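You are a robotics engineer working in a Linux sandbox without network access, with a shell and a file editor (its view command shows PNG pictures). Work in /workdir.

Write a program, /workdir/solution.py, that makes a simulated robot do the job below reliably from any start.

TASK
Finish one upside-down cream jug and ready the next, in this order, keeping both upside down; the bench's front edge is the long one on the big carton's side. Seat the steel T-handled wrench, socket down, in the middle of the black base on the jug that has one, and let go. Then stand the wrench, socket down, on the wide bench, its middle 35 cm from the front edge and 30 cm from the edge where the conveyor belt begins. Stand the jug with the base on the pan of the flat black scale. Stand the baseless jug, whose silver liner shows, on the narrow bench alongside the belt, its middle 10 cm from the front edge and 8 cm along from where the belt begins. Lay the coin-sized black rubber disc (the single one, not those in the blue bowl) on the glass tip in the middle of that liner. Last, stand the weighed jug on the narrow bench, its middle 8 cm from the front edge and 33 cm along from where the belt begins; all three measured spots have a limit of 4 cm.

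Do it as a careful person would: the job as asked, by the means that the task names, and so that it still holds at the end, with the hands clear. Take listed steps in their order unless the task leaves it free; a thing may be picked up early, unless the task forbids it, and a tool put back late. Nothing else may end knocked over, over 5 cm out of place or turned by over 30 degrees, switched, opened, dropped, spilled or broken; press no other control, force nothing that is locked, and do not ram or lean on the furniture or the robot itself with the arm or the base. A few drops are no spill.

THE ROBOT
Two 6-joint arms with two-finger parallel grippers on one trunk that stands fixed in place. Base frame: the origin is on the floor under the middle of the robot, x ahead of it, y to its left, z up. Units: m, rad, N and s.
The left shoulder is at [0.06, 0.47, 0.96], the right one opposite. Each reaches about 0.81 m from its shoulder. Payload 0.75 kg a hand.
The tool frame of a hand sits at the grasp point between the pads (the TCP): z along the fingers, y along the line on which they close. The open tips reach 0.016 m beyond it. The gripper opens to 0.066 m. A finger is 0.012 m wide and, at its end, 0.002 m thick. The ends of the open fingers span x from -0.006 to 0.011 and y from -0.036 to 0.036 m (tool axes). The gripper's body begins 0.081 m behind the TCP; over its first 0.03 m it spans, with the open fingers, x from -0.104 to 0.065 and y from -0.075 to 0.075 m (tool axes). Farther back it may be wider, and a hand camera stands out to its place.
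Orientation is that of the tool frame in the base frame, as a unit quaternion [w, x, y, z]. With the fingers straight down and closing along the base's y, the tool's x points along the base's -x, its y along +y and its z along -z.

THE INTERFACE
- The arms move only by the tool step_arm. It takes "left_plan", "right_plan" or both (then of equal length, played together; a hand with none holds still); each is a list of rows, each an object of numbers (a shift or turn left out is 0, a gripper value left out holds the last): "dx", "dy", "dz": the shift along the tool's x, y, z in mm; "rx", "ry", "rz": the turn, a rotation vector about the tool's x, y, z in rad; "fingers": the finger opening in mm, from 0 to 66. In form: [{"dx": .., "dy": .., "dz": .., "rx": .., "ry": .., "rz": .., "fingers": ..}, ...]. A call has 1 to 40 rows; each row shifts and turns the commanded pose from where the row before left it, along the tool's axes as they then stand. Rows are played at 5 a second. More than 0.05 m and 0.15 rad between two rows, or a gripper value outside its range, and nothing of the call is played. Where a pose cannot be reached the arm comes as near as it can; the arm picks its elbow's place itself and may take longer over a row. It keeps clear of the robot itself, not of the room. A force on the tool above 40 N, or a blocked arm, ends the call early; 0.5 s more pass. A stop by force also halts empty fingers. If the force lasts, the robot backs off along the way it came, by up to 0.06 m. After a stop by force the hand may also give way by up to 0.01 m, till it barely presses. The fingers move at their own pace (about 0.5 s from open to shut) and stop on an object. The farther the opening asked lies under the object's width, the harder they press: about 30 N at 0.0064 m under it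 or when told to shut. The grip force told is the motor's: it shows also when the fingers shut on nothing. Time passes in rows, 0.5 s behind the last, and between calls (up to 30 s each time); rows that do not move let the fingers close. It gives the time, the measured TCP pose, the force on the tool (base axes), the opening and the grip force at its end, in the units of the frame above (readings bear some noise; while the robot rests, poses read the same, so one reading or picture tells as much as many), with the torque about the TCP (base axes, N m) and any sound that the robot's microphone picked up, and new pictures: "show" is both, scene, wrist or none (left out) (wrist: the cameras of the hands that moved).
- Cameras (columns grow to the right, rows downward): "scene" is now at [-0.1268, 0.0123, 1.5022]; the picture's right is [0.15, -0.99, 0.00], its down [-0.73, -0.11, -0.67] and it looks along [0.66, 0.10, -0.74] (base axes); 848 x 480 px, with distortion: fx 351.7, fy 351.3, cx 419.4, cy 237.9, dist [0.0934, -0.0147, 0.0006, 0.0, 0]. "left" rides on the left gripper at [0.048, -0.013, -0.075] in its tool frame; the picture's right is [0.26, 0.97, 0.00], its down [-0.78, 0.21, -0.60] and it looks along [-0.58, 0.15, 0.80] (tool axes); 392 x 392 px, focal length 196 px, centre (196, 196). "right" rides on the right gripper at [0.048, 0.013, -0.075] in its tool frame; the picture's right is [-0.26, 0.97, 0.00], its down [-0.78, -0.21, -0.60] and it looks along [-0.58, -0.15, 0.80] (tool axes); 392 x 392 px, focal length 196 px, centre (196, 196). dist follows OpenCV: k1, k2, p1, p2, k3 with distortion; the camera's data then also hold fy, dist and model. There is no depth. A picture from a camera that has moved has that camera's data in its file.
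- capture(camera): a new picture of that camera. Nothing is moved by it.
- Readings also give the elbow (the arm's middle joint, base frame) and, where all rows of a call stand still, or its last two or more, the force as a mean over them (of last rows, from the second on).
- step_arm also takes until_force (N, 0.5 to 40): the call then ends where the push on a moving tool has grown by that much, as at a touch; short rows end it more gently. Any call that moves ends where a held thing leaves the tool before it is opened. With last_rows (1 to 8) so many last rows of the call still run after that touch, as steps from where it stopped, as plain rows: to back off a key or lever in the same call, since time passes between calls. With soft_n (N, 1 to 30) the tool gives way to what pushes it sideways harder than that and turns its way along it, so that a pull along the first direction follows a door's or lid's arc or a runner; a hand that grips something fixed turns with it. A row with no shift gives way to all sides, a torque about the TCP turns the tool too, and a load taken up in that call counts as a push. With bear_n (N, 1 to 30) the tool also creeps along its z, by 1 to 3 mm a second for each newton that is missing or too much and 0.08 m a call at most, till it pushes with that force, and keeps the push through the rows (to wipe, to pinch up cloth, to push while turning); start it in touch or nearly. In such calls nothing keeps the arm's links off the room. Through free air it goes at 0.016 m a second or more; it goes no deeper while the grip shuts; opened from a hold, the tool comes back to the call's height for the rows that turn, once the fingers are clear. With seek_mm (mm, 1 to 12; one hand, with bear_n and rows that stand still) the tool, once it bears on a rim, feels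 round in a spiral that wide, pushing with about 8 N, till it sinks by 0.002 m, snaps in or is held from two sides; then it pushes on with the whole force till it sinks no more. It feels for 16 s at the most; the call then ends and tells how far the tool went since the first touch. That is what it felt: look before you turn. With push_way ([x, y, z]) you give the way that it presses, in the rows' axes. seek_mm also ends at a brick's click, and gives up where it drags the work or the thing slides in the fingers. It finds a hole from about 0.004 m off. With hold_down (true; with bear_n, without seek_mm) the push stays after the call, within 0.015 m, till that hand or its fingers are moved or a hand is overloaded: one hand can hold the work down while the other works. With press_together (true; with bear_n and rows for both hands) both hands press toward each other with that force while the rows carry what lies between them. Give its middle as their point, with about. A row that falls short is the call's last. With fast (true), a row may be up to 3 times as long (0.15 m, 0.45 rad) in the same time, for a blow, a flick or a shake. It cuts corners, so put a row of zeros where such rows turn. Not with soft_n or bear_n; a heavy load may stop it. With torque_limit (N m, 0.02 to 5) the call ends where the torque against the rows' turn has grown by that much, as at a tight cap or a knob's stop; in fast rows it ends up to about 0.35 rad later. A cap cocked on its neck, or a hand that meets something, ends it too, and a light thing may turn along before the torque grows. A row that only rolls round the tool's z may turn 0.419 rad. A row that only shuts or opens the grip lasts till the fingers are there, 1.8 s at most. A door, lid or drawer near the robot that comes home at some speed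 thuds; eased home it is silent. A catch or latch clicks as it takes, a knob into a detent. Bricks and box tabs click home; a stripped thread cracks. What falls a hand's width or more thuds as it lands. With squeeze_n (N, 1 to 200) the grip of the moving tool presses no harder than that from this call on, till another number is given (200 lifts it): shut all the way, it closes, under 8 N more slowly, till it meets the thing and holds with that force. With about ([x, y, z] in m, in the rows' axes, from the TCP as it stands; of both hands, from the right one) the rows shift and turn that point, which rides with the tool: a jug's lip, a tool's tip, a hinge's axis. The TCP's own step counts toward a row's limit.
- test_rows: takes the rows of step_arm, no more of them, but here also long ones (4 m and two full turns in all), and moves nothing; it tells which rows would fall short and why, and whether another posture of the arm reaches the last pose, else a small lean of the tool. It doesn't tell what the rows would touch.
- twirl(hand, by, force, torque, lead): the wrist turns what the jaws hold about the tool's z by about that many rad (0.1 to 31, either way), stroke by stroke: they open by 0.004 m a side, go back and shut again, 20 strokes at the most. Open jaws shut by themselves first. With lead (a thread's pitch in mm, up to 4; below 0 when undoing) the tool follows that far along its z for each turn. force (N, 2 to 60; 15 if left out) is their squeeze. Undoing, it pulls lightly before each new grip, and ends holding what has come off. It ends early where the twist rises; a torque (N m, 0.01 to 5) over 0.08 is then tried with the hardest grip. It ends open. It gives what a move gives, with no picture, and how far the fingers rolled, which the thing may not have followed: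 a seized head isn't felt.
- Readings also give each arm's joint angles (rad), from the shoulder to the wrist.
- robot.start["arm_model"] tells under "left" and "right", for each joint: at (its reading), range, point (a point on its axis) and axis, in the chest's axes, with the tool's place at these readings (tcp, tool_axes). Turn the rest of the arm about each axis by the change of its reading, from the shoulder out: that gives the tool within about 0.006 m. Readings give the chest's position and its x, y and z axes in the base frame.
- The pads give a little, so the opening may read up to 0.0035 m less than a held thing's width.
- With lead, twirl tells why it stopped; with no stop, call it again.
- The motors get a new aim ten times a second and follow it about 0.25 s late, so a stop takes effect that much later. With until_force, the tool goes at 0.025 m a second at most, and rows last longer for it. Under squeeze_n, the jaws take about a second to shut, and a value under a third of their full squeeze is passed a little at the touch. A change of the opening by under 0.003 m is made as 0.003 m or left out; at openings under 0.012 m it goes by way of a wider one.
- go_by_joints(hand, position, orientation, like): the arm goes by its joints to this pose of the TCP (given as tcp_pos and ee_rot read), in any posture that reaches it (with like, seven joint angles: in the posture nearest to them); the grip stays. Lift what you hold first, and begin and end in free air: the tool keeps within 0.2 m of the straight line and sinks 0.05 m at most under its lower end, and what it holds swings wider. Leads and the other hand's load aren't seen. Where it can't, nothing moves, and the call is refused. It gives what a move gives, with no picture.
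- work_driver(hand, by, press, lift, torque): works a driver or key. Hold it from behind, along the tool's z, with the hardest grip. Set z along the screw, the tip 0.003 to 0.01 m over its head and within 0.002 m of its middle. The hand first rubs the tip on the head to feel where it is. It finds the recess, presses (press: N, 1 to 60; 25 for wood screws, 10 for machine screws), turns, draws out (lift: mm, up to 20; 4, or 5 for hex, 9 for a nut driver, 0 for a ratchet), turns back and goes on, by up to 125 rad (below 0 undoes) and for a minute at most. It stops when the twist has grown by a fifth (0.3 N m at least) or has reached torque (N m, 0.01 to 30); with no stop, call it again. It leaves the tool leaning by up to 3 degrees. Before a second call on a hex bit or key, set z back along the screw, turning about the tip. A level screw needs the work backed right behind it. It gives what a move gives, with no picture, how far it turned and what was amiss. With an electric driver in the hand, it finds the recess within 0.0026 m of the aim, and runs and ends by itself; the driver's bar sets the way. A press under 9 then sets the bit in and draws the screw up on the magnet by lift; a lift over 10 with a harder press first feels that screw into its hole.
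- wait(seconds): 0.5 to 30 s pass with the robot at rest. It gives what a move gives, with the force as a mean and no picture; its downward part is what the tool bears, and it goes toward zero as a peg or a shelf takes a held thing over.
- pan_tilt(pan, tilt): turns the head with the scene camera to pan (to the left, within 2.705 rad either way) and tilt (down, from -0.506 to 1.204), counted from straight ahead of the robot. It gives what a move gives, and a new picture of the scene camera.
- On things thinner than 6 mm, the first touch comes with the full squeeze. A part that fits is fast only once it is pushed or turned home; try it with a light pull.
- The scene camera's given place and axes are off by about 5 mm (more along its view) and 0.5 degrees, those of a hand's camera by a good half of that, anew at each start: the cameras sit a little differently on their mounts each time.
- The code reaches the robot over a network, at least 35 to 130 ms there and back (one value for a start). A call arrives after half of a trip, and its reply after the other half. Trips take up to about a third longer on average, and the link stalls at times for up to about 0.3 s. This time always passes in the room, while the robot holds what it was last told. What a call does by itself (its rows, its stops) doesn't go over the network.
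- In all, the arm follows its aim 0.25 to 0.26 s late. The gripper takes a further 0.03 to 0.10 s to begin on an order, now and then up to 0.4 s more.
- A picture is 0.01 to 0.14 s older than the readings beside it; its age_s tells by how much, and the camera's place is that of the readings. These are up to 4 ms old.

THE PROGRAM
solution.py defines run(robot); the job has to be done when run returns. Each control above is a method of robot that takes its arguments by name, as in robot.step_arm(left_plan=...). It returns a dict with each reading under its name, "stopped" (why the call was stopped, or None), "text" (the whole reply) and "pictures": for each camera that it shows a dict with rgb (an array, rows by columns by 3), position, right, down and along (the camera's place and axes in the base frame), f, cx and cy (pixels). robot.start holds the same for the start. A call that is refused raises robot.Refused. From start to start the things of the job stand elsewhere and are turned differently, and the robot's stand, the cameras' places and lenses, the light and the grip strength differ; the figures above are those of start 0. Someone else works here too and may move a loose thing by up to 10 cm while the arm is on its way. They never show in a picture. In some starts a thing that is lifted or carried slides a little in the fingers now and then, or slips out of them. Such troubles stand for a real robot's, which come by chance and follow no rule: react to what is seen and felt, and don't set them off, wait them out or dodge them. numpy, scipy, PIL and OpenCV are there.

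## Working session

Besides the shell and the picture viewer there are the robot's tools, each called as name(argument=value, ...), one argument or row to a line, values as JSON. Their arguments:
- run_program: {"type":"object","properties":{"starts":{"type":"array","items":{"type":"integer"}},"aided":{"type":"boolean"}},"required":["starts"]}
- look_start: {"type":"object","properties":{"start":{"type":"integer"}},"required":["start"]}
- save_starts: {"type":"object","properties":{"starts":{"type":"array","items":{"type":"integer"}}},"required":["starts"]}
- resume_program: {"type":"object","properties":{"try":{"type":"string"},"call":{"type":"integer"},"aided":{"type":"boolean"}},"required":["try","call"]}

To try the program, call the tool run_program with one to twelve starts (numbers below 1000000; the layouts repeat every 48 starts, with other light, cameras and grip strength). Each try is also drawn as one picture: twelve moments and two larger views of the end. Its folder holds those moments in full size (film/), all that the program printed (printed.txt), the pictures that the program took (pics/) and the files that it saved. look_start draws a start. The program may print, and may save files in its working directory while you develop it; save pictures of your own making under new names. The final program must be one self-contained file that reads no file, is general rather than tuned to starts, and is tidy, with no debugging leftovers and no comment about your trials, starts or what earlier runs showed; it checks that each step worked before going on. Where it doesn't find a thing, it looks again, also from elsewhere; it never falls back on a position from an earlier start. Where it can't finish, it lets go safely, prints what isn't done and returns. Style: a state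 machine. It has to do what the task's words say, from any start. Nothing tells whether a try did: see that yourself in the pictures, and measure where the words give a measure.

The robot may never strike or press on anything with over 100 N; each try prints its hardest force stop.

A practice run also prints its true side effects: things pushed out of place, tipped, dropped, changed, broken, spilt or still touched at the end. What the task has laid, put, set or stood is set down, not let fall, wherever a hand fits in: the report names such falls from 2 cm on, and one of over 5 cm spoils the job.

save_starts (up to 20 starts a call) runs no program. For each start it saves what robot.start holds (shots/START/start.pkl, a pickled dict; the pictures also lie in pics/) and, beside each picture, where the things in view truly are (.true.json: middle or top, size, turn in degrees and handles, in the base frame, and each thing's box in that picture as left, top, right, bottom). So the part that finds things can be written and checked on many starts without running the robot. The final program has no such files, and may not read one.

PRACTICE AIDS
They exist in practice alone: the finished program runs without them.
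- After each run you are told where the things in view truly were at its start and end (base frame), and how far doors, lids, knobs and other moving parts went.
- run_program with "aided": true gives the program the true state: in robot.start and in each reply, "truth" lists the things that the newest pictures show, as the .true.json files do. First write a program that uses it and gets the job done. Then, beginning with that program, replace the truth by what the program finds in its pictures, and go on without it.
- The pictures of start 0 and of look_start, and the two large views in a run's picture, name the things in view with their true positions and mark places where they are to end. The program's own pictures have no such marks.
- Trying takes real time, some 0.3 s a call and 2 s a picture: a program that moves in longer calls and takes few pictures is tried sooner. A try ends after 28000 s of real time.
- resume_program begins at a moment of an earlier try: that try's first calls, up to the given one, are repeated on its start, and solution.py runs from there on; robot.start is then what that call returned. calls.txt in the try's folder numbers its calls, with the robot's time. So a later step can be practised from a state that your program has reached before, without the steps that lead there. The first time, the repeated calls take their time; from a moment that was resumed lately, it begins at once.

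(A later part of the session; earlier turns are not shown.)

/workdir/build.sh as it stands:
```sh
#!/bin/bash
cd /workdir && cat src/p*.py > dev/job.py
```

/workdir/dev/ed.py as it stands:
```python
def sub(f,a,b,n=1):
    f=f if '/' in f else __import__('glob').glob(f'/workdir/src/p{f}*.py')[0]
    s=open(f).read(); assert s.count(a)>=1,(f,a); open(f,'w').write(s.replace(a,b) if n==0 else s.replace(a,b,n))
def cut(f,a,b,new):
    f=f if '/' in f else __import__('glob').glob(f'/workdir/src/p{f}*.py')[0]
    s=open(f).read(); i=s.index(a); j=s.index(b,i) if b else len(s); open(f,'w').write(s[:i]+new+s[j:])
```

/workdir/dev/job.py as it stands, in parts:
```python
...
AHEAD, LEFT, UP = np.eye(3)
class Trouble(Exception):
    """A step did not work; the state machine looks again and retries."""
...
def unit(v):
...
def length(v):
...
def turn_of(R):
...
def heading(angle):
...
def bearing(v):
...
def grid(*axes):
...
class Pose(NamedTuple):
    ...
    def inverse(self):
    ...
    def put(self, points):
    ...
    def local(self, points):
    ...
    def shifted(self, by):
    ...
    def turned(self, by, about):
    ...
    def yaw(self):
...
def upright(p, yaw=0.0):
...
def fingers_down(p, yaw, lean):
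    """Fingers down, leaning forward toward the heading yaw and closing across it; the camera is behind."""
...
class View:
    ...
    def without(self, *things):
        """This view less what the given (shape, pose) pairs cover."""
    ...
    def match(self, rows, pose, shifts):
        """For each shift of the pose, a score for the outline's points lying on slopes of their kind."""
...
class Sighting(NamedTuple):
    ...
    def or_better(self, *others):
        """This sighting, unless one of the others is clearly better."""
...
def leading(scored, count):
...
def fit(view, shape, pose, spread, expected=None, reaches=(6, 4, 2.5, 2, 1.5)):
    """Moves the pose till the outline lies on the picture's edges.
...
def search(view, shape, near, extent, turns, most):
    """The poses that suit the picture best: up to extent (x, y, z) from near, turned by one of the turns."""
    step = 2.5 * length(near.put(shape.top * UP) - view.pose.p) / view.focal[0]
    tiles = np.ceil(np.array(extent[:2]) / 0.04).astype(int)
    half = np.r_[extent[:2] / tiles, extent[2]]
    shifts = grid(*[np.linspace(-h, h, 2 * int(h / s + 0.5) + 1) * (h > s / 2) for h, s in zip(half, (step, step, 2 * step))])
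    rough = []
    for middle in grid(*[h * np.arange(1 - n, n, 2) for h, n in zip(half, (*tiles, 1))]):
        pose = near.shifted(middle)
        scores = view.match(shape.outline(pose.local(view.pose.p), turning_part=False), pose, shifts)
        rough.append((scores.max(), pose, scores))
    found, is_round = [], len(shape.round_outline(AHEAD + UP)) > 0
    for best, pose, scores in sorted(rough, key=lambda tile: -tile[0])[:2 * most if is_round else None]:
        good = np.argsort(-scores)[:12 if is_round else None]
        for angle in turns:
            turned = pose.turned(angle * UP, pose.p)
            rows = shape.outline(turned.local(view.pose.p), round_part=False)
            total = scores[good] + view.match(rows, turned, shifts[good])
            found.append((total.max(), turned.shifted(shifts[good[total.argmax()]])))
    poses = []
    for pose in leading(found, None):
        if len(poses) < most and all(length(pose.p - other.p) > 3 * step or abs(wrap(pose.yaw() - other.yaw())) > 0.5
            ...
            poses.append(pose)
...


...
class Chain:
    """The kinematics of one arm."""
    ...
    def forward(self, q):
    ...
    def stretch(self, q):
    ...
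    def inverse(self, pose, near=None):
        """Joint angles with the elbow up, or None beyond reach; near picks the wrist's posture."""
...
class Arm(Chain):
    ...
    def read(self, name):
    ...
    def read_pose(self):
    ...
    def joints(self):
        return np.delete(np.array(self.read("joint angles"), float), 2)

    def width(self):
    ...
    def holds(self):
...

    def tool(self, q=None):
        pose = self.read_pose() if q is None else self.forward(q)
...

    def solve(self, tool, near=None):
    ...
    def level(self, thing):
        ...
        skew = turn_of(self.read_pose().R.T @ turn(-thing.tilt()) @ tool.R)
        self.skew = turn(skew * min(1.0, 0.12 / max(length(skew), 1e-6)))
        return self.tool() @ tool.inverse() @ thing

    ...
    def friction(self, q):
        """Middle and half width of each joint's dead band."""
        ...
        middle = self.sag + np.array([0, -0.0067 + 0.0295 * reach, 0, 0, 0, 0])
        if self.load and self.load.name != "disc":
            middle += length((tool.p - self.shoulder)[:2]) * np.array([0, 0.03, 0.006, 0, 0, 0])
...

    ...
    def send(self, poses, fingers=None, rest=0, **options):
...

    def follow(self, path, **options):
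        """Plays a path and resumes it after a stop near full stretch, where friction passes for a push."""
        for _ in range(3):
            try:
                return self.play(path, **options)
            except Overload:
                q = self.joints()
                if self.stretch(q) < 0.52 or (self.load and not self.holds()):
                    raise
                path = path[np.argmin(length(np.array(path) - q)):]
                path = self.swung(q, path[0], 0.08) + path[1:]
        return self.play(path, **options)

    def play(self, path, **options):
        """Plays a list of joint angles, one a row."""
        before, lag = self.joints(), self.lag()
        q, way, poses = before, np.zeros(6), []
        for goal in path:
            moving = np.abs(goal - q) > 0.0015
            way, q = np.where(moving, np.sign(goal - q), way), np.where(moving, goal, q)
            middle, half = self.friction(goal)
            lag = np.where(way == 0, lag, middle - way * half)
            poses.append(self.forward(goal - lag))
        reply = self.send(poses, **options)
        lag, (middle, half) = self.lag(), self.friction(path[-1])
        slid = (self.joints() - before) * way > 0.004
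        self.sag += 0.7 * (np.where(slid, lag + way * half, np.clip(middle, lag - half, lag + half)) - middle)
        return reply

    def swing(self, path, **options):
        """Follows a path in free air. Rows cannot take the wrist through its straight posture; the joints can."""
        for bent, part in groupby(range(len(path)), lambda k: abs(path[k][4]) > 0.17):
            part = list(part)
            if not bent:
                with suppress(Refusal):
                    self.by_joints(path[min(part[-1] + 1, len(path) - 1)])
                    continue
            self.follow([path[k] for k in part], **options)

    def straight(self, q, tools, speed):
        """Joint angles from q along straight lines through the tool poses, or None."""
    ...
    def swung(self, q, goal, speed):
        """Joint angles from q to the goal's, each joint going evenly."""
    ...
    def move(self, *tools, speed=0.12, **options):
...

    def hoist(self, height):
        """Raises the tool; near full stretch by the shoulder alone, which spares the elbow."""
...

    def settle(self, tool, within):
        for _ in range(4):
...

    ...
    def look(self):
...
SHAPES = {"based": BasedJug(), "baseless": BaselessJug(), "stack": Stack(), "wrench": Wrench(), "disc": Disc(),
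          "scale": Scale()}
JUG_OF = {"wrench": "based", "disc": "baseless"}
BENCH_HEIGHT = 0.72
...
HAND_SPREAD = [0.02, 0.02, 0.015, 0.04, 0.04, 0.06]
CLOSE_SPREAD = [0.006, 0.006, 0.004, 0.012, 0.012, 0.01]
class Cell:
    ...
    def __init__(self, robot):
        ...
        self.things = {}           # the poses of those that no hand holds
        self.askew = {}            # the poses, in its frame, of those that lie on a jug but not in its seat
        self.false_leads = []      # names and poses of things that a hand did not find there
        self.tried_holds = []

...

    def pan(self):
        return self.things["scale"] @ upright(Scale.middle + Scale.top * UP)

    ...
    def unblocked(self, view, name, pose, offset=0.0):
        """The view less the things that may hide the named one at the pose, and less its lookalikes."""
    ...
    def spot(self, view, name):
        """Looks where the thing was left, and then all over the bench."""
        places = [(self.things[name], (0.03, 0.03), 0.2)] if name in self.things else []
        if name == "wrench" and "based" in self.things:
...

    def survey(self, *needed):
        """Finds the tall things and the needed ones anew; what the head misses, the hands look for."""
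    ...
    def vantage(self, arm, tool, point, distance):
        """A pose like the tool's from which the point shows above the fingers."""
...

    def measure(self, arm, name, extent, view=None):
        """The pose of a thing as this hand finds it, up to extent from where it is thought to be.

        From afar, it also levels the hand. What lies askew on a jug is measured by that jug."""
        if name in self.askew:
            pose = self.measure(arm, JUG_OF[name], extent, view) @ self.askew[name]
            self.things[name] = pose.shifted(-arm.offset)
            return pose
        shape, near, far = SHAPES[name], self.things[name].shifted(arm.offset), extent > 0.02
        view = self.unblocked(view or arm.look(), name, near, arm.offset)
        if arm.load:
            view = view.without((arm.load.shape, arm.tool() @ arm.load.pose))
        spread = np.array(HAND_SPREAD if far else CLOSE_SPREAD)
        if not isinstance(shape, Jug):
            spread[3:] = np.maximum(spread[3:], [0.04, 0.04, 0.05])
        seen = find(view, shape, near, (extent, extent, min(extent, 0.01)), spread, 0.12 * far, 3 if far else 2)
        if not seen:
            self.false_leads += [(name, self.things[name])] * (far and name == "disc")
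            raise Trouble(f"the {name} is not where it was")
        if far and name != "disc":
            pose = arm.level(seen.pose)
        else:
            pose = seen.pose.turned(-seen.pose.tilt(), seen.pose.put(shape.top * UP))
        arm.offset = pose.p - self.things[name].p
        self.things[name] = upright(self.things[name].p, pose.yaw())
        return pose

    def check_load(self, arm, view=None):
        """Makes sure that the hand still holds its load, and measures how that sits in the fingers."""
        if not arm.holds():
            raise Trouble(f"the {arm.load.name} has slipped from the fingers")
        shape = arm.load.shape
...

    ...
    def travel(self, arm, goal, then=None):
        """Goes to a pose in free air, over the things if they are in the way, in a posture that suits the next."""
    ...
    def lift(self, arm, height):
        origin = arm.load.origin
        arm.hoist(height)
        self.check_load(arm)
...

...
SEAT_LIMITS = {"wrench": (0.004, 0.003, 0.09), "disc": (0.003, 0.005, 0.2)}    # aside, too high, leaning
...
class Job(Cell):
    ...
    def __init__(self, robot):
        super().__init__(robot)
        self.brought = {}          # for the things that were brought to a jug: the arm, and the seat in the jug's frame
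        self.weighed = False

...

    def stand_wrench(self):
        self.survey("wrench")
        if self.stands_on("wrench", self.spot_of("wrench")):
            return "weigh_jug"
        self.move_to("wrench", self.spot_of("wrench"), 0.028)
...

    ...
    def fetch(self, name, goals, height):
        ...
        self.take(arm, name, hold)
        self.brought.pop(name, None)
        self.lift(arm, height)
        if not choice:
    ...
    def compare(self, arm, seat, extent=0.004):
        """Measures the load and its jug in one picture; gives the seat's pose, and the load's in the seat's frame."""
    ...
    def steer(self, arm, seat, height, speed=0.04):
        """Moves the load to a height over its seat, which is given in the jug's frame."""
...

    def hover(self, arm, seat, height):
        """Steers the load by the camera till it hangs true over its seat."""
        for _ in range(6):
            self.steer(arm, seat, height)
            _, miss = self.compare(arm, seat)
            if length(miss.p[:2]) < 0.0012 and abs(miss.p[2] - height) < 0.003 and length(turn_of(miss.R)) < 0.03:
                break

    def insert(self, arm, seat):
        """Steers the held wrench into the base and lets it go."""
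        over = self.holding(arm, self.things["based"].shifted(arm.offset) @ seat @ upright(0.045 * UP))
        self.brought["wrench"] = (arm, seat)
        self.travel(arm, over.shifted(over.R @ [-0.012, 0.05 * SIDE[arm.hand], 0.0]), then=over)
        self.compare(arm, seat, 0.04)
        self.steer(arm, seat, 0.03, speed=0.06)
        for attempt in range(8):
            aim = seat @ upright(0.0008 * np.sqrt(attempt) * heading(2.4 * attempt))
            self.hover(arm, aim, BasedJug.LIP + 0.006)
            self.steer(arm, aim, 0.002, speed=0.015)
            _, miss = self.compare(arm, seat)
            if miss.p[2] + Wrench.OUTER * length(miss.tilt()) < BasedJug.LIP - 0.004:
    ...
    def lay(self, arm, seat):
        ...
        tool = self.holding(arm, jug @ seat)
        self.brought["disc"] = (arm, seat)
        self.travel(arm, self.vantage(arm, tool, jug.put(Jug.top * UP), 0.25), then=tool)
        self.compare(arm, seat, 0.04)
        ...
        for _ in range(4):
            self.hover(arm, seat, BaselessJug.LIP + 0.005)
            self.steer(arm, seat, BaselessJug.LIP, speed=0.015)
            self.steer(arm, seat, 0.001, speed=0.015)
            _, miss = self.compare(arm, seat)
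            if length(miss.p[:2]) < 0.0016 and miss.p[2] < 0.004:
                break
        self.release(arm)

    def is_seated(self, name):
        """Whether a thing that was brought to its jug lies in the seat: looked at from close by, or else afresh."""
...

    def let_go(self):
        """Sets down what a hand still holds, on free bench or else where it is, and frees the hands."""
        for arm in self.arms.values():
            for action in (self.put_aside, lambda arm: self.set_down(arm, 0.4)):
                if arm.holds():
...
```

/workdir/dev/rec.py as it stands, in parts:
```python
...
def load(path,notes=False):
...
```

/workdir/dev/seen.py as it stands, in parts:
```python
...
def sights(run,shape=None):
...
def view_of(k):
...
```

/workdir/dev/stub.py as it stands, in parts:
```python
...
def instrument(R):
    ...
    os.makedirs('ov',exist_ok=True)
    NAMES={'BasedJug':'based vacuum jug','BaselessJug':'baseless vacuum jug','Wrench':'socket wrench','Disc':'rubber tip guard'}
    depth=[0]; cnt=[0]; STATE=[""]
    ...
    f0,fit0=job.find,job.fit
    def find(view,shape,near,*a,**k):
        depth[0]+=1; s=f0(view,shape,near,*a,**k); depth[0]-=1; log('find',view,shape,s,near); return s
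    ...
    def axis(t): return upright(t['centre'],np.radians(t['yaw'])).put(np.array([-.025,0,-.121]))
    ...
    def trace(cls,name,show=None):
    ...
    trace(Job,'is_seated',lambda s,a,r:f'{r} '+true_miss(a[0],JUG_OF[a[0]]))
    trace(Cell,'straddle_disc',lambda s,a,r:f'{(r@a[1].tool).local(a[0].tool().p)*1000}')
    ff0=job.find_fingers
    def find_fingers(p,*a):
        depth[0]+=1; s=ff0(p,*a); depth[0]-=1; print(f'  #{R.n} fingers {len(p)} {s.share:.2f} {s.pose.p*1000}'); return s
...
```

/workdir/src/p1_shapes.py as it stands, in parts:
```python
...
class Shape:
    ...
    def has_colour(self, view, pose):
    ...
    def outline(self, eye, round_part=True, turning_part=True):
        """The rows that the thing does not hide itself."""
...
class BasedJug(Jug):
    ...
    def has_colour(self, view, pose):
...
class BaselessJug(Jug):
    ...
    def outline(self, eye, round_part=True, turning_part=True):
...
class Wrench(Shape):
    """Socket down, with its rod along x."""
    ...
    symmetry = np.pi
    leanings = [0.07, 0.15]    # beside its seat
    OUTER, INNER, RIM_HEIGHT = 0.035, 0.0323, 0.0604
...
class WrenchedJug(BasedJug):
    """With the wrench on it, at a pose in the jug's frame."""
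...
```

View /workdir/view/a.png

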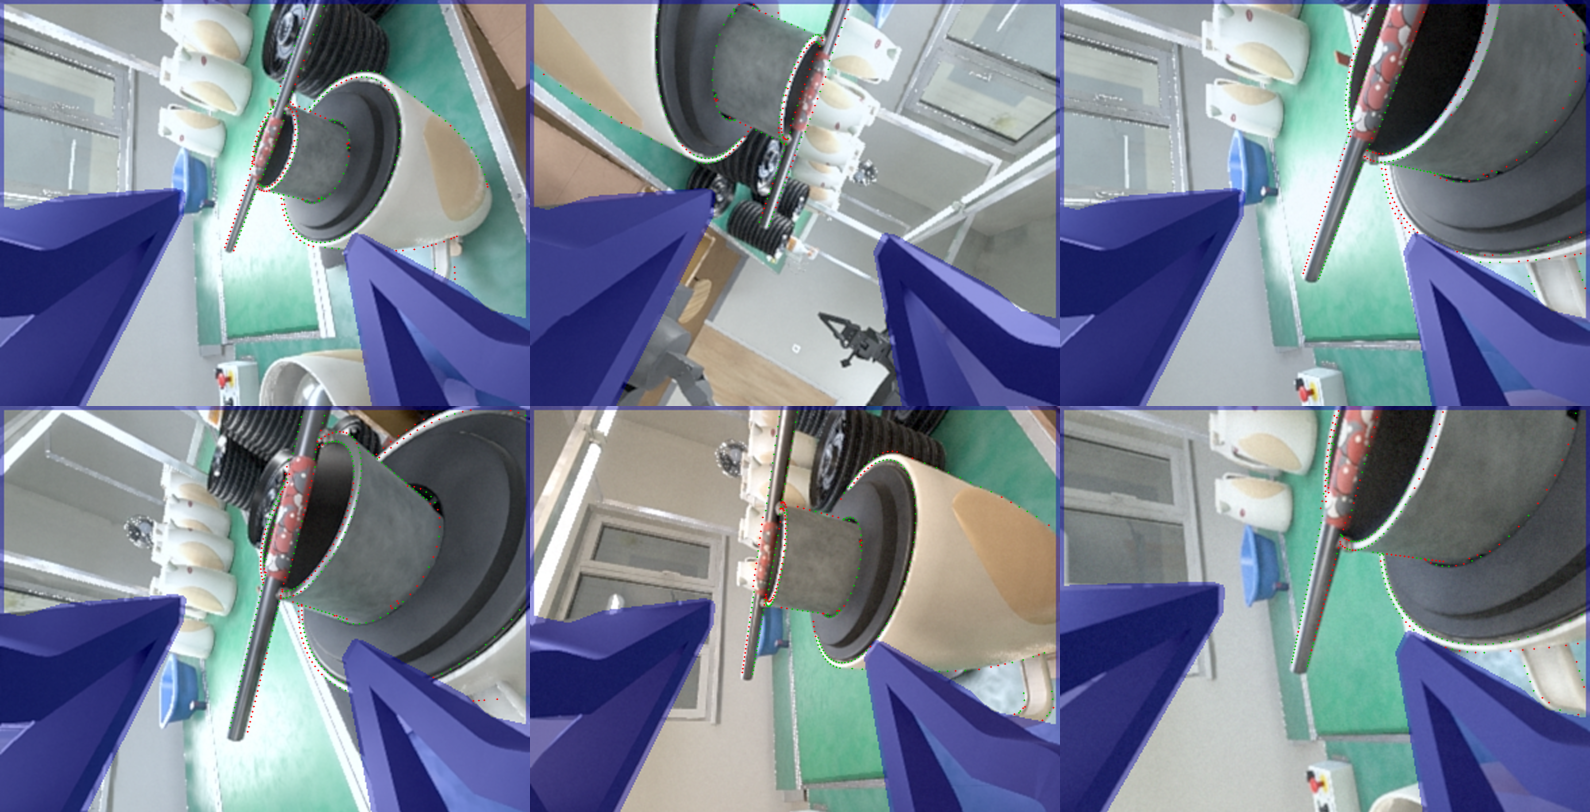

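```bash
cd /workdir && cat > /tmp/v.py <<'EOF'
from seen import *
import rec,time,pickle
D=[]
S={r:sights(r) for r in ('024_start2','024_start12','024_start4')}
for run,n,p,rel in pickle.load(open('/tmp/side.pkl','rb')):
    k=[k for k in S[run] if k['n']==n and k['shape']=='Wrench'][0]; D.append((run,n,view_of(k),Pose(*p),Pose(*rel)))
def score(show=False,**kw):
    old={k:getattr(Wrench,k) for k in kw}
    for k,v in kw.items(): setattr(Wrench,k,v)
    out=[]
    for run,n,v,p,rel in D:
        s=fit(v,Wrench(),p@rel,[.002,.002,.002,.012,.012,.03],reaches=(4,3,2.5,2,1.5)); out.append(s)
        if show: print(run,n,'%.2f/%d'%(s.share,s.count),((p@rel).inverse()@s.pose).p*1000,np.degrees(turn_of(((p@rel).inverse()@s.pose).R)))
    for k,v in old.items(): setattr(Wrench,k,v)
    return out
score(True)
for name,vals in (('ROD_HEIGHT',(.064,.0645,.065,.0655,.066,.0665)),('RIM_HEIGHT',(.0595,.06,.0605,.061,.0615)),('ROD_RADIUS',(.0044,.0048,.005,.0053)),('TAPE_RADIUS',(.0055,.0058,.0061,.0065,.007)),('OUTER',(.0345,.035,.0355)),('INNER',(.0318,.0323,.0328))):
    print(name,[(v,round(np.mean([s.share for s in score(**{name:v})]),3)) for v in vals])
EOF
./py /tmp/v.py
```

```text
024_start2 72 0.59/118 [ 1.2 -3.4 -0.9] [-0.5 -0.1  0.2]
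024_start2 78 0.51/84 [ 0.4 -1.8 -0.4] [-0.1 -0.1 -0.1]
024_start2 84 0.45/92 [ 1.1 -2.5 -0.8] [-0.5  0.1  0.2]
024_start2 86 0.62/167 [-0.1  0.8  0.4] [ 0.3  0.1 -0.2]
024_start2 117 0.64/130 [-0.5 -2.8 -0. ] [-0.8  0.4  0.7]
024_start2 119 0.61/188 [-0.7 -0.8 -0.5] [-0.1  0.3 -0.6]
024_start12 46 0.55/111 [ 0.8 -2.1 -0.5] [ 0.2  0.2 -0.2]
024_start12 50 0.61/151 [ 1.4 -3.4 -1.3] [-0.7 -0.8  1. ]
024_start4 57 0.53/102 [ 0.1 -1.3 -0.2] [ 0.  -0.1 -0. ]
024_start4 65 0.60/130 [ 0.7 -1.1  0.4] [-0.5 -0.2  1. ]
024_start4 68 0.66/153 [ 1.2 -2.4 -0.3] [-1.1 -0.6  2. ]
ROD_HEIGHT [(0.064, np.float64(0.583)), (0.0645, np.float64(0.581)), (0.065, np.float64(0.586)), (0.0655, np.float64(0.602)), (0.066, np.float64(0.595)), (0.0665, np.float64(0.586))]
RIM_HEIGHT [(0.0595, np.float64(0.551)), (0.06, np.float64(0.578)), (0.0605, np.float64(0.583)), (0.061, np.float64(0.6)), (0.0615, np.float64(0.597))]
ROD_RADIUS [(0.0044, np.float64(0.587)), (0.0048, np.float64(0.58)), (0.005, np.float64(0.586)), (0.0053, np.float64(0.596))]
TAPE_RADIUS [(0.0055, np.float64(0.593)), (0.0058, np.float64(0.586)), (0.0061, np.float64(0.58)), (0.0065, np.float64(0.583)), (0.007, np.float64(0.586))]
OUTER [(0.0345, np.float64(0.564)), (0.035, np.float64(0.58)), (0.0355, np.float64(0.591))]
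INNER [(0.0318, np.float64(0.61)), (0.0323, np.float64(0.58)), (0.0328, np.float64(0.562))]
```

```bash
cd /workdir && PYTHONPATH=dev python3 - <<'EOF'
from ed import *
# ---- shapes
sub('1','leanings = [0.07, 0.15]    # beside its seat','leanings = [0.07, 0.16, 0.27]    # beside its seat')
# ---- vision
sub('2','''            turned = pose.turned(angle * UP, pose.p)
''','''            turned = pose @ upright(np.zeros(3), angle)
''')
cut('2','def find(view','def find_fingers','''def find(view, shape, near, extent, spread, swing=0.12, most=3, sway=0.0):
    """The best sighting up to extent from near, turned by up to swing and tilted by up to sway; or None."""
    swing, found = min(swing, shape.symmetry / 2), []
    turns = np.linspace(-swing, swing, 2 * int(swing / (0.04 if swing < 0.5 else 0.09)) + 1)
    for tilt in grid([0, -sway, sway], [0, -sway, sway], [0])[:9 if sway else 1]:
        for pose in search(view, shape, near.turned(tilt, near.put(shape.top * UP)), np.array(extent), turns, most):
            seen = fit(view, shape, pose, spread, Pose(np.r_[pose.p[:2], near.p[2]], pose.R))
            if (seen.share >= shape.least_share and seen.count >= shape.least_count
                    and (extent[0] < 0.02 or shape.has_colour(view, seen.pose))):
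                found.append(seen)
        if any(seen.share > 0.8 for seen in found):
            break
    return max(found, key=Sighting.merit, default=None)


def refit(view, shape, seen, guesses, shifts, spread, reaches):
    """The sighting, or a clearly better one that starts from a shifted guess, or from a turn about its axis."""
    tried = []
    for pose in guesses:
        scores = view.match(shape.outline(pose.local(view.pose.p), turning_part=False), pose, shifts)
        tried.append((scores.max(), pose.shifted(shifts[scores.argmax()])))
    seen = seen.or_better(*[fit(view, shape, pose, spread, reaches=reaches) for pose in leading(tried, 8)])
    spun = [seen.pose @ upright(np.zeros(3), by) for by in np.linspace(-0.24, 0.24, 8)] if shape.symmetry else []
    return seen.or_better(seen, *[fit(view, shape, pose, spread, reaches=(3, 2, 1.5)) for pose in spun])


def find_held(view, shape, tool, last):
    """The best sighting of a thing that may have slid or swung between the pads since its last pose."""
    spread = [0.0015] * 3 + [0.02] * 3 if isinstance(shape, Disc) else [0.004] * 3 + [0.06, 0.06, 0.015]
    unmoved, best = fit(view, shape, last, [1e-6] * 6, reaches=(1.5,)), fit(view, shape, last, spread)
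    if best.share < 0.8:
        shifts = grid(np.linspace(-0.015, 0.015, 21), [-0.002, 0, 0.002], np.linspace(-0.006, 0.015, 12)) @ tool.R.T
        level = unit(np.cross(tool.R[:, 1], UP))
        guesses = [last.turned(swing * tool.R[:, 1] + roll * level, tool.p)
                   for swing, roll in grid(np.linspace(-0.3, 0.3, 11), np.linspace(-0.12, 0.12, 5))]
        best = refit(view, shape, best, guesses, shifts, spread, (6, 4, 2.5, 2, 1.5))
    return unmoved.or_better(best)


def find_resting(view, shape, seat):
    """The best sighting of a thing that lies in its seat, or beside it and leaning."""
    spread, reaches = [0.003, 0.003, 0.003, 0.06, 0.06, 0.04], (3, 2.5, 2, 1.5)
    best = fit(view, shape, seat, spread, reaches=reaches)
    guesses = [seat.turned(lean * heading(toward), seat.p)
               for lean, toward in [(0.0, 0.0), *grid(shape.leanings, np.arange(12) * np.pi / 6)]]
    for extent, enough in ((0.012, 0.88), (0.026, 0.7)):
        if best.share < enough:
            shifts = grid(*[np.arange(-extent, extent + 0.001, 0.0015)] * 2, [0.0, 0.004, 0.008])
            best = refit(view, shape, best, guesses, shifts, spread, reaches)
    return best


''')
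# ---- arm
sub('3','''        return np.delete(np.array(self.read("joint angles"), float), 2)
''','''        """The joint angles, which the tool's pose tells more finely than their own readings."""
        q = np.delete(np.array(self.read("joint angles"), float), 2)
        finer = self.inverse(self.read_pose(), q)
        return finer if finer is not None and np.abs(finer - q).max() < 0.006 else q
''')
sub('3','''    def tool(self, q=None):''','''    def is_laden(self):
        return bool(self.load) and not isinstance(self.load.shape, Disc)

    def is_taxed(self, q):
        """Whether the friction of shoulder and elbow passes for a hard push if one lifts while the other sinks."""
        return self.stretch(q) > (0.51 if self.is_laden() else 0.575)

    def tool(self, q=None):''')
sub('3','if self.load and self.load.name != "disc":','if self.is_laden():')
sub('3','0.12 / max(length(skew)','0.14 / max(length(skew)')
cut('3','    def follow(self','    def swing(','''    def follow(self, path, **options):
        """Plays a path, and resumes it after a stop that the joints' friction may have caused."""
        for _ in range(3):
            try:
                return self.play(self.stairs(path), **options)
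            except Overload:
                q = self.joints()
                if not self.is_taxed(q) or (self.load and not self.holds()):
                    raise
                path = path[np.argmin(length(np.array(path) - q)):]
                path = self.swung(q, path[0], 0.08) + path[1:]
        return self.play(self.stairs(path), **options)

    def stairs(self, path):
        """The path with a taxed shoulder and elbow taking turns where they would work against each other."""
        points, rows = np.array([self.joints(), *path]), []
        steps = np.diff(points, axis=0)[:, 1:3] * [0.6, 0.35]
        rise = 0.02 if self.load and isinstance(self.load.shape, Jug) else 0.04
        for opposed, part in groupby(range(len(path)), lambda k: steps[k].prod() < 0 and self.is_taxed(path[k])):
            part = list(part)
            if not opposed:
                rows += [path[k] for k in part]
                continue
            climbed = np.r_[0, np.cumsum(np.abs(steps[part]).min(1))]
            marks = np.linspace(0, climbed[-1], int(climbed[-1] / rise) + 2)
            corners = np.column_stack([np.interp(marks, climbed, joint) for joint in points[part[0]:part[-1] + 2].T])
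            for a, b in zip(corners, corners[1:]):
                top = (a + b) / 2
                lifted = top[1:3] - np.minimum(a, b)[1:3]
                top += [0, *-lifted, 0, lifted.sum() * np.cos(top[3]), 0]
                rows += self.swung(a, top, 0.08) + self.swung(top, b, 0.08)
        return rows

    def play(self, path, **options):
        """Plays a list of joint angles, one a row. A taxed shoulder or elbow that rests leans the other's way."""
        before, lag = self.joints(), self.lag()
        q, way, poses = before, np.zeros(6), []
        for goal in path:
            moving = np.abs(goal - q) > 0.0015
            way, q = np.where(moving, np.sign(goal - q), way), np.where(moving, goal, q)
            if moving[1] != moving[2] and self.is_taxed(goal):
                way[1:3] = way[1:3] @ moving[1:3] * np.where(moving[1:3], 1, 0.8)
            middle, half = self.friction(goal)
            lag = np.where(way == 0, lag, middle - way * half)
            poses.append(self.forward(goal - lag))
        reply = self.send(poses, **options)
        lag, (middle, half) = self.lag(), self.friction(path[-1])
        slid = (self.joints() - before) * way > 0.004
        self.sag += 0.7 * (np.where(slid, lag + way * half, np.clip(middle, lag - half, lag + half)) - middle)
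        return reply

''')
cut('3','    def hoist(self','    def settle(','''    def rise(self, height):
        self.move(self.tool().shifted(height * UP), speed=0.05)

    def inch(self, shift):
        """Shifts the tool finely: sideways by swivel and wrist and, while it is true sideways, down by the shoulder.

        The joints move in jerks, so each step goes by the readings. It ends where the tool is held up."""
        goal, used = self.read_pose().p + shift, [0, 1, 4]
        for _ in range(40):
            q, lag, miss = self.joints(), self.lag(), goal - self.read_pose().p
            levers = np.array([self.forward(q + 1e-4 * e).p - self.forward(q).p for e in np.eye(6)[used]]) / 1e-4
            need, (middle, half) = np.zeros(6), self.friction(q)
            need[used] = np.linalg.solve(levers.T, miss)
            wanted = np.abs(need[used]) * length(levers) > 0.0005
            wanted[1] = shift[2] < 0 and miss[2] < -0.001 and middle[1] - lag[1] < half[1] + 0.014
            if length(miss[:2]) < 0.0007 and not wanted[1]:
                return
            wanted[1] &= length(miss[:2]) < 0.001
            way = np.sign(need) * np.isin(range(6), np.compress(wanted, used))
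            lead = np.maximum(way * (middle - lag), 0.6 * half) + np.clip(0.6 * np.abs(need), 0.001, 0.005)
            slack = np.clip(middle - lag, -0.4 * half, 0.4 * half)
            slack[1] = np.clip(middle[1] - lag[1], -0.4 * half[1], half[1] + 0.02)
            self.send([self.forward(q - middle + np.where(way == 0, slack, way * lead))])

''')
# ---- cell
sub('5','''        self.askew = {}            # the poses, in its frame, of those that lie on a jug but not in its seat
''','''        self.riding = {}           # the poses, in its frame, of those that were seen to lie on a jug
''')
sub('5','''    def pan(self):''','''    def on_jug(self, name):
        return name in self.things and self.things[name].p[2] > BENCH_HEIGHT + 0.1

    def pan(self):''')
sub('5','''0.2)] if name in self.things else []''','''0.2)] if name in self.things and not self.on_jug(name) else []''')
cut('5','    def measure(self','    def check_load(','''    def measure(self, arm, name, extent, view=None):
        """The pose of a thing as this hand finds it, up to extent from where it is thought to be.

        What lies on a jug is measured together with that jug."""
        view = self.unblocked(view or arm.look(), name, self.things[name].shifted(arm.offset), arm.offset)
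        if arm.load:
            view = view.without((arm.load.shape, arm.tool() @ arm.load.pose))
        if name not in self.riding:
            return self.locate(arm, name, SHAPES[name], extent, view)
        shape = WrenchedJug(self.riding[name]) if name == "wrench" else BaselessJug()
        pose = self.locate(arm, JUG_OF[name], shape, extent, view) @ self.riding[name]
        self.things[name] = pose.shifted(-arm.offset)
        return pose

    def locate(self, arm, name, shape, extent, view):
        """Finds an upright thing in a hand's picture and corrects that arm's offset; from afar also its skew."""
        near, far = self.things[name].shifted(arm.offset), extent > 0.02
        levelling, spread = far and name != "disc", np.array(HAND_SPREAD if far else CLOSE_SPREAD)
        if not isinstance(shape, Jug):
            spread[3:] = np.maximum(spread[3:], [0.04, 0.04, 0.05])
        extents = (extent, extent, 0.018 if levelling else min(extent, 0.01))
        seen = find(view, shape, near, extents, spread, 0.12 * far, 3 if far else 2, 0.07 * levelling)
        if not seen:
            self.false_leads += [(name, self.things[name])] * (far and name == "disc")
            raise Trouble(f"the {name} is not where it was")
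        pose = arm.level(seen.pose) if levelling else seen.pose.turned(-seen.pose.tilt(), seen.pose.put(shape.top * UP))
        arm.offset = pose.p - self.things[name].p
        self.things[name] = upright(self.things[name].p, pose.yaw())
        return pose

''')
sub('5','self.askew','self.riding',0)
sub('5','arm.hoist(height)','arm.rise(height)')
# ---- job
sub('6','''        self.brought = {}          # for the things that were brought to a jug: the arm, and the seat in the jug's frame
''','')
sub('6','''        self.brought.pop(name, None)
''','')
sub('6','''        self.brought["wrench"] = (arm, seat)
''','')
sub('6','''        self.brought["disc"] = (arm, seat)
''','')
sub('6','arm.hoist(','arm.rise(',0)
sub('6','''    def stand_wrench(self):
''','''    def stand_wrench(self):
        if self.on_jug("wrench") and "wrench" not in self.riding:
            self.inspect("wrench", afresh=True)
''')
cut('6','    def hover(self','    def insert(','''    def hover(self, arm, seat, height):
        """Steers the load by the camera till it hangs true over its seat; gives the way from there to the seat."""
        self.steer(arm, seat, height)
        for _ in range(7):
            place, miss = self.compare(arm, seat)
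            way = place.R @ -miss.p
            if length(way + height * UP) > 0.005 or length(turn_of(miss.R)) > 0.035:
                self.steer(arm, seat, height)
            elif length(way[:2]) > 0.0011:
                arm.inch(way * [1, 1, 0])
            else:
                return way
        raise Trouble(f"the {arm.load.name} does not come to rest over its seat")

''')
sub('6','''            self.hover(arm, aim, BasedJug.LIP + 0.006)
            self.steer(arm, aim, 0.002, speed=0.015)
''','''            arm.inch(self.hover(arm, aim, BasedJug.LIP + 0.006) + 0.001 * UP)
''')
sub('6','''            self.hover(arm, seat, BaselessJug.LIP + 0.005)
            self.steer(arm, seat, BaselessJug.LIP, speed=0.015)
            self.steer(arm, seat, 0.001, speed=0.015)
''','''            arm.inch(self.hover(arm, seat, BaselessJug.LIP + 0.007) + 0.001 * UP)
''')
sub('6','''            if length(miss.p[:2]) < 0.0016 and miss.p[2] < 0.004:
                break
''','''            if length(miss.p[:2]) < 0.0018 and miss.p[2] < 0.004 and length(miss.tilt()) < 0.12:
                break
            arm.rise(0.01)
''')
cut('6','    def is_seated(','    def let_go(','''    def inspect(self, name, afresh):
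        """Looks how a thing lies on its jug, from where the hand is or afresh; gives its pose in the seat's frame."""
        under, height = JUG_OF[name], SHAPES[JUG_OF[name]].SEAT * UP
        self.riding.pop(name, None)
        if afresh:
            self.survey(under)
        point = self.things[under].put(height)
        arm = min(self.arms.values(), key=lambda arm: length((arm.shoulder if afresh else arm.tool().p) - point))
        if afresh:
            above = fingers_down(point, bearing(point - arm.shoulder), 0.2)
            self.travel(arm, self.vantage(arm, above, point + arm.offset, 0.18 if name == "disc" else 0.21))
        with suppress(Trouble):
            view = arm.look()
            jug = self.measure(arm, under, 0.04 if afresh else 0.012, view)
            seat = upright(jug.put(height), self.things[name].yaw())
            seen = find_resting(view, SHAPES[name], seat)
            if seen.share > 0.6 and seen.count > 35:
                self.riding[name], self.things[name] = jug.inverse() @ seen.pose, seen.pose.shifted(-arm.offset)
                return seat.inverse() @ seen.pose
        return None

    def is_seated(self, name):
        for afresh in (False, True):
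            miss = self.on_jug(name) and self.inspect(name, afresh)
            if miss and np.all(np.array([length(miss.p[:2]), miss.p[2], length(miss.tilt())]) < SEAT_LIMITS[name]):
                self.riding[name] = upright(self.riding[name].p - miss.p[2] * UP, self.riding[name].yaw())
                return True
        return False

''')
sub('6','''and frees the hands."""
''','''and frees the hands."""
        self.riding.clear()
''')
sub('/workdir/dev/stub.py','''    trace(Cell,'straddle_disc\'''','''    trace(Arm,'inch',lambda s,a,r:f'{a[0]*1000} lead {(s.friction(s.joints())[0]-s.lag())*1000}')
    trace(Cell,'straddle_disc\'''')
sub('/workdir/dev/stub.py',"'Wrench':'socket wrench'","'WrenchedJug':'based vacuum jug','Wrench':'socket wrench'")
EOF
./build.sh; cat > /tmp/m2.py <<'EOF'
from moves import *
L=rec.load('/workdir/runs/024_start4'); C=Chain('right'); D=[]
for n,k,r in L:
    q=np.delete(r['right_joint angles'],2); f=C.inverse(pose(r,'right'),q)
    if f is not None: D.append(f-q)
D=np.array(D)*1e3; print(D.mean(0),D.std(0),np.abs(D).max(0))
EOF
./py /tmp/m2.py; cp dev/stub.py solution.py
```

```text
[-0.3 -0.2  0.4  0.6 -0.8  0.4] [1.1 0.9 1.1 1.5 1.2 1.6] [3.3 3.  3.1 6.7 4.7 7.7]
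```

run_program(
  starts=[4,12,2,6],
  aided=true,
)

```text
start 4: the program ran to its end; ended at 1183 s after 823 calls; force stops 0; side effects: none; picture: runs/026_start4/film.png
truly, at the start (base frame, m): socket wrench middle [0.388, -0.288, 0.756], turned -136.0 degrees; jug base middle [0.378, -0.122, 0.96], turned 78.0 degrees; based vacuum jug middle [0.383, -0.098, 0.841], turned 78.0 degrees; baseless vacuum jug middle [0.454, 0.11, 0.841], turned 180.0 degrees; rubber tip guard middle [0.38, -0.21, 0.724], turned -90.0 degrees; glass tip of the liner top [0.479, 0.11, 0.943], turned 60.0 degrees; jug base middle [0.459, -0.45, 0.896], turned -52.0 degrees; jug base middle [0.461, -0.45, 0.878], turned 80.0 degrees; jug base middle [0.461, -0.45, 0.86], turned -171.0 degrees; jug base middle [0.46, -0.45, 0.842], turned 35.0 degrees; jug lid middle [0.379, -0.119, 0.729], turned to 0.0 degrees (shut 0.0, open 70.0); jug base middle [0.461, -0.45, 0.824], turned 156.0 degrees; jug base middle [0.46, -0.45, 0.806], turned 62.0 degrees; jug lid middle [0.476, 0.11, 0.729], turned to 0.0 degrees (shut 0.0, open 70.0)
truly, at the end (base frame, m): socket wrench middle [0.647, 0.334, 0.756], turned -106.0 degrees; jug base middle [0.378, -0.295, 0.96], turned 63.0 degrees; end bench top [0.73, 0.8, 0.72], turned -90.0 degrees; based vacuum jug middle [0.39, -0.273, 0.841], turned 63.0 degrees; kitchen scale pan top [0.55, -0.182, 0.738], turned 0.0 degrees; baseless vacuum jug middle [0.392, -0.043, 0.841], turned -172.0 degrees; rubber tip guard middle [0.417, -0.04, 0.948], turned -125.0 degrees; glass tip of the liner top [0.417, -0.04, 0.943], turned 68.0 degrees; jug base middle [0.459, -0.45, 0.896], turned -52.0 degrees; jug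 base middle [0.461, -0.45, 0.878], turned 80.0 degrees; jug base middle [0.461, -0.45, 0.86], turned -171.0 degrees; jug base middle [0.46, -0.45, 0.842], turned 35.0 degrees; jug base middle [0.461, -0.45, 0.824], turned 156.0 degrees; jug base middle [0.376, -0.571, 0.77], turned 108.0 degrees; jug base middle [0.46, -0.45, 0.806], turned 62.0 degrees; jug base middle [0.46, -0.45, 0.788], turned -36.0 degrees
truly, parts that move: jug lid turns from 0 (shut) to 70 (open) degrees: 0 at the start, 0 to 0 on the way, 0 at the end; jug lid turns from 0 (shut) to 70 (open) degrees: 0 at the start, 0 to 0 on the way, 0 at the end; jug lid turns from 0 (shut) to 70 (open) degrees: 0 at the start, 0 to 0 on the way, 0 at the end; kitchen scale tare button slides from 0 (shut) to 2 (open) mm: -0 at the start, -0 to -0 on the way, -0 at the end; jug lid turns from 0 (shut) to 70 (open) degrees: 0 at the start, 0 to 0 on the way, 0 at the end; jug lid turns from 0 (shut) to 70 (open) degrees: 0 at the start, 0 to 0 on the way, 0 at the end; jug lid turns from 0 (shut) to 70 (open) degrees: 0 at the start, 0 to 0 on the way, 0 at the end; mains switch turns from 0 (shut) to 90 (open) degrees: 90 at the start, 90 to 90 on the way, 90 at the end
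Trouble with the wrench: the wrench does not go into the base.
Trouble while laying the disc on the glass tip: the disc is not where it was.
Trouble while laying the disc on the glass tip: the fingers did not shut on the disc as they should.
Trouble while laying the disc on the glass tip: the baseless is not where it was.
Trouble with the disc: the disc does not come to rest over its seat.
The job is done.
calls 823 clock 1183.2

start 12: the program ran to its end; ended at 622 s after 383 calls; force stops 20, the hardest at 54 N; side effects: wrench tipped; jug in hand is still touched; wrench was dropped, not set down; socket wrench was let fall 25 cm into its place; picture: runs/026_start12/film.png
truly, at the start (base frame, m): socket wrench middle [0.438, -0.338, 0.756], turned -136.0 degrees; jug base middle [0.428, -0.172, 0.96], turned 78.0 degrees; end bench top [0.78, 0.75, 0.72], turned -90.0 degrees; based vacuum jug middle [0.433, -0.148, 0.841], turned 78.0 degrees; baseless vacuum jug middle [0.492, 0.097, 0.841], turned -4.0 degrees; rubber tip guard middle [0.43, -0.26, 0.724], turned -90.0 degrees; glass tip of the liner top [0.467, 0.099, 0.943], turned -124.0 degrees; jug lid middle [0.429, -0.169, 0.729], turned to 0.0 degrees (shut 0.0, open 70.0); jug base middle [0.509, -0.5, 0.896], turned -52.0 degrees
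truly, at the end (base frame, m): socket wrench middle [0.454, -0.052, 0.755], turned 138.0 degrees; jug base middle [0.21, -0.071, 0.914], turned 87.0 degrees; end bench top [0.78, 0.75, 0.72], turned -90.0 degrees; based vacuum jug middle [0.281, -0.046, 0.818], turned 87.0 degrees; kitchen scale pan top [0.619, -0.233, 0.738], turned -8.0 degrees; baseless vacuum jug middle [0.492, 0.097, 0.841], turned -4.0 degrees; rubber tip guard middle [0.435, -0.261, 0.724], turned -91.0 degrees; glass tip of the liner top [0.467, 0.099, 0.943], turned -124.0 degrees; jug base middle [0.532, -0.477, 0.896], turned -67.0 degrees; jug base middle [0.534, -0.473, 0.878], turned 67.0 degrees; jug base middle [0.533, -0.478, 0.86], turned 175.0 degrees; jug base middle [0.532, -0.48, 0.842], turned 21.0 degrees; jug base middle [0.411, -0.599, 0.77], turned 103.0 degrees; jug base middle [0.534, -0.475, 0.824], turned 142.0 degrees; jug base middle [0.411, -0.603, 0.752], turned 62.0 degrees; jug base middle [0.534, -0.469, 0.806], turned 47.0 degrees
truly, parts that move: jug lid turns from 0 (shut) to 70 (open) degrees: 0 at the start, 0 to 0.3 on the way, 0 at the end; kitchen scale tare button slides from 0 (shut) to 2 (open) mm: -0 at the start, -0 to -0 on the way, -0 at the end; jug lid turns from 0 (shut) to 70 (open) degrees: 0 at the start, 0 to 0 on the way, 0 at the end; jug lid turns from 0 (shut) to 70 (open) degrees: 0 at the start, 0 to 0 on the way, 0 at the end; jug lid turns from 0 (shut) to 70 (open) degrees: 0 at the start, 0 to 0 on the way, 0 at the end; jug lid turns from 0 (shut) to 70 (open) degrees: 0 at the start, 0 to 0 on the way, 0 at the end; jug lid turns from 0 (shut) to 70 (open) degrees: 0 at the start, 0 to 0 on the way, 0 at the end; jug lid turns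 from 0 (shut) to 70 (open) degrees: 0 at the start, 0 to 0 on the way, 0 at the end
le while standing the wrench on the wide bench: the right arm was stopped: stopped in row 8 (right hand): the force on the tool passed its limit at 54 N (the readings are from after the stop); the commanded pose is now the measured one.
Trouble while standing the wrench on the wide bench: the wrench is not to be found.
Trouble while standing the wrench on the wide bench: no hand can take the wrench where it has to go.
Not done: standing the wrench on the wide bench; standing the jug with the base on the scale; standing the baseless jug on the narrow bench; laying the disc on the glass tip; standing the weighed jug on the narrow bench; making sure that all still stands.
calls 383 clock 622.1

start 2: the program ran to its end; ended at 2623 s after 2327 calls; force stops 1, the hardest at 42 N; side effects: wrench tipped; wrench was dropped, not set down; socket wrench was let fall 23 cm into its place; picture: runs/026_start2/film.png
truly, at the start (base frame, m): socket wrench middle [0.438, -0.288, 0.756], turned -136.0 degrees; jug base middle [0.428, -0.122, 0.96], turned 78.0 degrees; end bench top [0.78, 0.8, 0.72], turned -90.0 degrees; based vacuum jug middle [0.433, -0.098, 0.841], turned 78.0 degrees; baseless vacuum jug middle [0.56, 0.133, 0.841], turned -1.0 degrees; rubber tip guard middle [0.43, -0.21, 0.724], turned -90.0 degrees; glass tip of the liner top [0.535, 0.134, 0.943], turned -121.0 degrees; jug base middle [0.509, -0.45, 0.896], turned -52.0 degrees; jug base middle [0.511, -0.45, 0.878], turned 80.0 degrees
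truly, at the end (base frame, m): socket wrench middle [0.54, -0.177, 0.773], turned -167.0 degrees; jug base middle [0.422, -0.117, 0.96], turned 75.0 degrees; end bench top [0.78, 0.8, 0.72], turned -90.0 degrees; based vacuum jug middle [0.429, -0.093, 0.841], turned 75.0 degrees; baseless vacuum jug middle [0.56, 0.133, 0.841], turned -1.0 degrees; rubber tip guard middle [0.43, -0.21, 0.724], turned -90.0 degrees; glass tip of the liner top [0.535, 0.134, 0.943], turned -121.0 degrees; jug base middle [0.46, -0.558, 0.77], turned 114.0 degrees; jug base middle [0.521, -0.431, 0.896], turned -51.0 degrees; jug base middle [0.522, -0.431, 0.878], turned 81.0 degrees; jug base middle [0.459, -0.563, 0.752], turned 68.0 degrees; jug base middle [0.522, -0.431, 0.86], turned -169.0 degrees; jug base middle [0.521, -0.431, 0.842], turned 36.0 degrees; jug base middle [0.521, -0.431, 0.824], turned 158.0 degrees; jug base middle [0.457, -0.567, 0.734], turned -32.0 degrees; jug base middle [0.521, -0.431, 0.806], turned 64.0 degrees
truly, parts that move: jug lid turns from 0 (shut) to 70 (open) degrees: 0 at the start, 0 to 0 on the way, 0 at the end; kitchen scale tare button slides from 0 (shut) to 2 (open) mm: -0 at the start, -0 to -0 on the way, -0 at the end
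e wrench in the base: the wrench is not where it was.
Trouble while seating the wrench in the base: the wrench is not to be found.
Trouble while seating the wrench in the base: the wrench is not where it was.
Trouble while seating the wrench in the base: the wrench is not where it was.
Trouble while seating the wrench in the base: the fingers did not shut on the wrench as they should.
Not done: seating the wrench in the base; standing the wrench on the wide bench; standing the jug with the base on the scale; standing the baseless jug on the narrow bench; laying the disc on the glass tip; standing the weighed jug on the narrow bench; making sure that all still stands.
calls 2325 clock 2622.8

start 6: the program ran to its end; ended at 1461 s after 1256 calls; force stops 14, the hardest at 46 N; side effects: wrench tipped; wrench was dropped, not set down; socket wrench was let fall 21 cm into its place; picture: runs/026_start6/film.png
truly, at the start (base frame, m): socket wrench middle [0.388, -0.338, 0.756], turned -136.0 degrees; jug base middle [0.378, -0.172, 0.96], turned 78.0 degrees; based vacuum jug middle [0.383, -0.148, 0.841], turned 78.0 degrees; baseless vacuum jug middle [0.438, 0.067, 0.841], turned 0.0 degrees; rubber tip guard middle [0.38, -0.26, 0.724], turned -90.0 degrees; glass tip of the liner top [0.413, 0.067, 0.943], turned -120.0 degrees; jug lid middle [0.379, -0.169, 0.729], turned to 0.0 degrees (shut 0.0, open 70.0); jug base middle [0.459, -0.5, 0.896], turned -52.0 degrees; jug base middle [0.461, -0.5, 0.878], turned 80.0 degrees; jug base middle [0.461, -0.5, 0.86], turned -171.0 degrees
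truly, at the end (base frame, m): socket wrench middle [0.685, 0.004, 0.758], turned 24.0 degrees; jug base middle [0.378, -0.172, 0.96], turned 78.0 degrees; end bench top [0.73, 0.75, 0.72], turned -90.0 degrees; based vacuum jug middle [0.383, -0.148, 0.841], turned 78.0 degrees; baseless vacuum jug middle [0.438, 0.067, 0.841], turned 0.0 degrees; rubber tip guard middle [0.38, -0.26, 0.724], turned -90.0 degrees; glass tip of the liner top [0.413, 0.067, 0.943], turned -120.0 degrees; jug base middle [0.441, -0.543, 0.896], turned -61.0 degrees; jug base middle [0.444, -0.539, 0.877], turned 70.0 degrees; jug base middle [0.448, -0.535, 0.86], turned -179.0 degrees; jug base middle [0.45, -0.529, 0.842], turned 25.0 degrees; jug base middle [0.453, -0.524, 0.824], turned 147.0 degrees; jug base middle [0.455, -0.519, 0.806], turned 54.0 degrees; jug base middle [0.457, -0.515, 0.788], turned -42.0 degrees; jug base middle [0.457, -0.509, 0.77], turned 7.0 degrees; jug base middle [0.368, -0.622, 0.77], turned 109.0 degrees
truly, parts that move: jug lid turns from 0 (shut) to 70 (open) degrees: 0 at the start, 0 to 0 on the way, 0 at the end; kitchen scale tare button slides from 0 (shut) to 2 (open) mm: -0 at the start, -0 to -0 on the way, -0 at the end
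 it was.
Trouble while standing the wrench on the wide bench: the right arm was stopped: stopped in row 5 (right hand): the force on the tool passed its limit at 46 N (the readings are from after the stop); the commanded pose is now the measured one.
Trouble while standing the wrench on the wide bench: the wrench is not where it was.
Trouble while standing the wrench on the wide bench: the right arm has no free way.
Not done: standing the wrench on the wide bench; standing the jug with the base on the scale; standing the baseless jug on the narrow bench; laying the disc on the glass tip; standing the weighed jug on the narrow bench; making sure that all still stands.
calls 1256 clock 1461.0
```

```bash
cd /workdir && python3 dev/lg.py 026_start6 8 200 ' S |fingers|held H|find H|check_load' | cut -c1-170 | head -70
```

```text
  #4-11 calibrate [51.1 11.1 -72.4]
#11 seat_wrench t=21.2 socket w [388 -338 756] y-136; based va [383 -148 841] y78; baseless [438 67 841] y0; rubber t [380 -260 724] y-90 t0 z0.72
  #11-11 is_seated False true [10.2 -165.5 -244] t0 dyaw 11.0
  #12-12 choose right z [0.17, 0.18, -0.97] p [388.9 -344.1 781.9] q [17 17.5 130 19.7 21.2 -47.2] dyaw -14 q [43.7 5.4 91.1 -3 69.5 11.9]
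  #12-21 take w 7.2 off [0.7 8.6 1.6] skew [-1.7 -0.2 0.4] held-nominal [-0.4 -0 0.8]
  #24-25 compare est [39.3 -36.7 52.2] [-1.7 1.3 -3.6] true [38.2 -38.5 50] t1 dyaw -3.0
  #27-28 compare est [-0.3 -1.2 17] [0.2 -0.3 -0] true [-0.8 -2.5 17] t1 dyaw 1.0
  #28-33 inch [0.3 1.2 -0] lead [0.7 -6 -0.9 -0.2 1.9 1.4]
  #33-34 compare est [-0.1 0.4 17] [0.1 -0.7 0.4] true [-0.8 -0.5 17] t2 dyaw 1.0
  #34-74 inch [0.1 -0.4 -16] lead [-0.3 22.7 2.5 0.9 1.4 0.8]
  #74-75 compare est [-1.4 -3 9.2] [-1.9 2 0.6] true [-1.8 -3.5 9] t2 dyaw 1.0
  #77-78 compare est [1.6 -0.8 17] [-0.1 -0.3 0] true [0.2 -1.5 17] t1 dyaw 1.0
  #78-83 inch [-1.6 0.8 -0] lead [-1.4 -5.1 1.1 0.5 -0.1 1.2]
  #83-84 compare est [0.2 0.2 17.5] [-0.1 -0.3 0.5] true [-0.8 -0.5 18] t2 dyaw 1.0
  #84-124 inch [-0.2 -0.2 -16.5] lead [0.2 32.6 1.8 -1.4 13.1 2.2]
  #124-125 compare est [-0.6 -2 8.2] [-3 2.8 1.2] true [-0.8 -2.5 10] t3 dyaw 2.0
  #127-128 compare est [2.3 -1.4 16.3] [-0.4 -1.9 -0.1] true [1.2 -4.5 16] t3 dyaw 0.0
  #128-131 inch [-2.3 1.4 -0] lead [2.5 -4.7 -0.7 0.7 1 1.9]
  #131-132 compare est [0.8 -0.2 16.3] [-0.5 -2.1 0.3] true [0.2 -2.5 16] t3 dyaw 1.0
  #133-134 compare est [-0.9 0.8 16.2] [0.1 -0.3 0.3] true [-0.8 -1.5 16] t2 dyaw 1.0
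  #134-136 inch [0.9 -0.8 -0] lead [-3.4 17.3 1 0.9 0.4 -2.1]
  #136-137 compare est [0.2 0.5 16.4] [0.2 -0.3 -0.1] true [0.2 -1.5 16] t2 dyaw 1.0
  #137-177 inch [-0.2 -0.5 -15.4] lead [0.1 14.8 2.5 -0 -1.7 1.2]
  #177-178 compare est [-0.6 -3.8 9.8] [-1.1 1 -0.4] true [-0.8 -3.5 10] t0 dyaw 0.0
  #180-181 compare est [0 0.6 16.9] [-0.1 -0.3 -0.2] true [0.2 0.5 17] t1 dyaw 1.0
```

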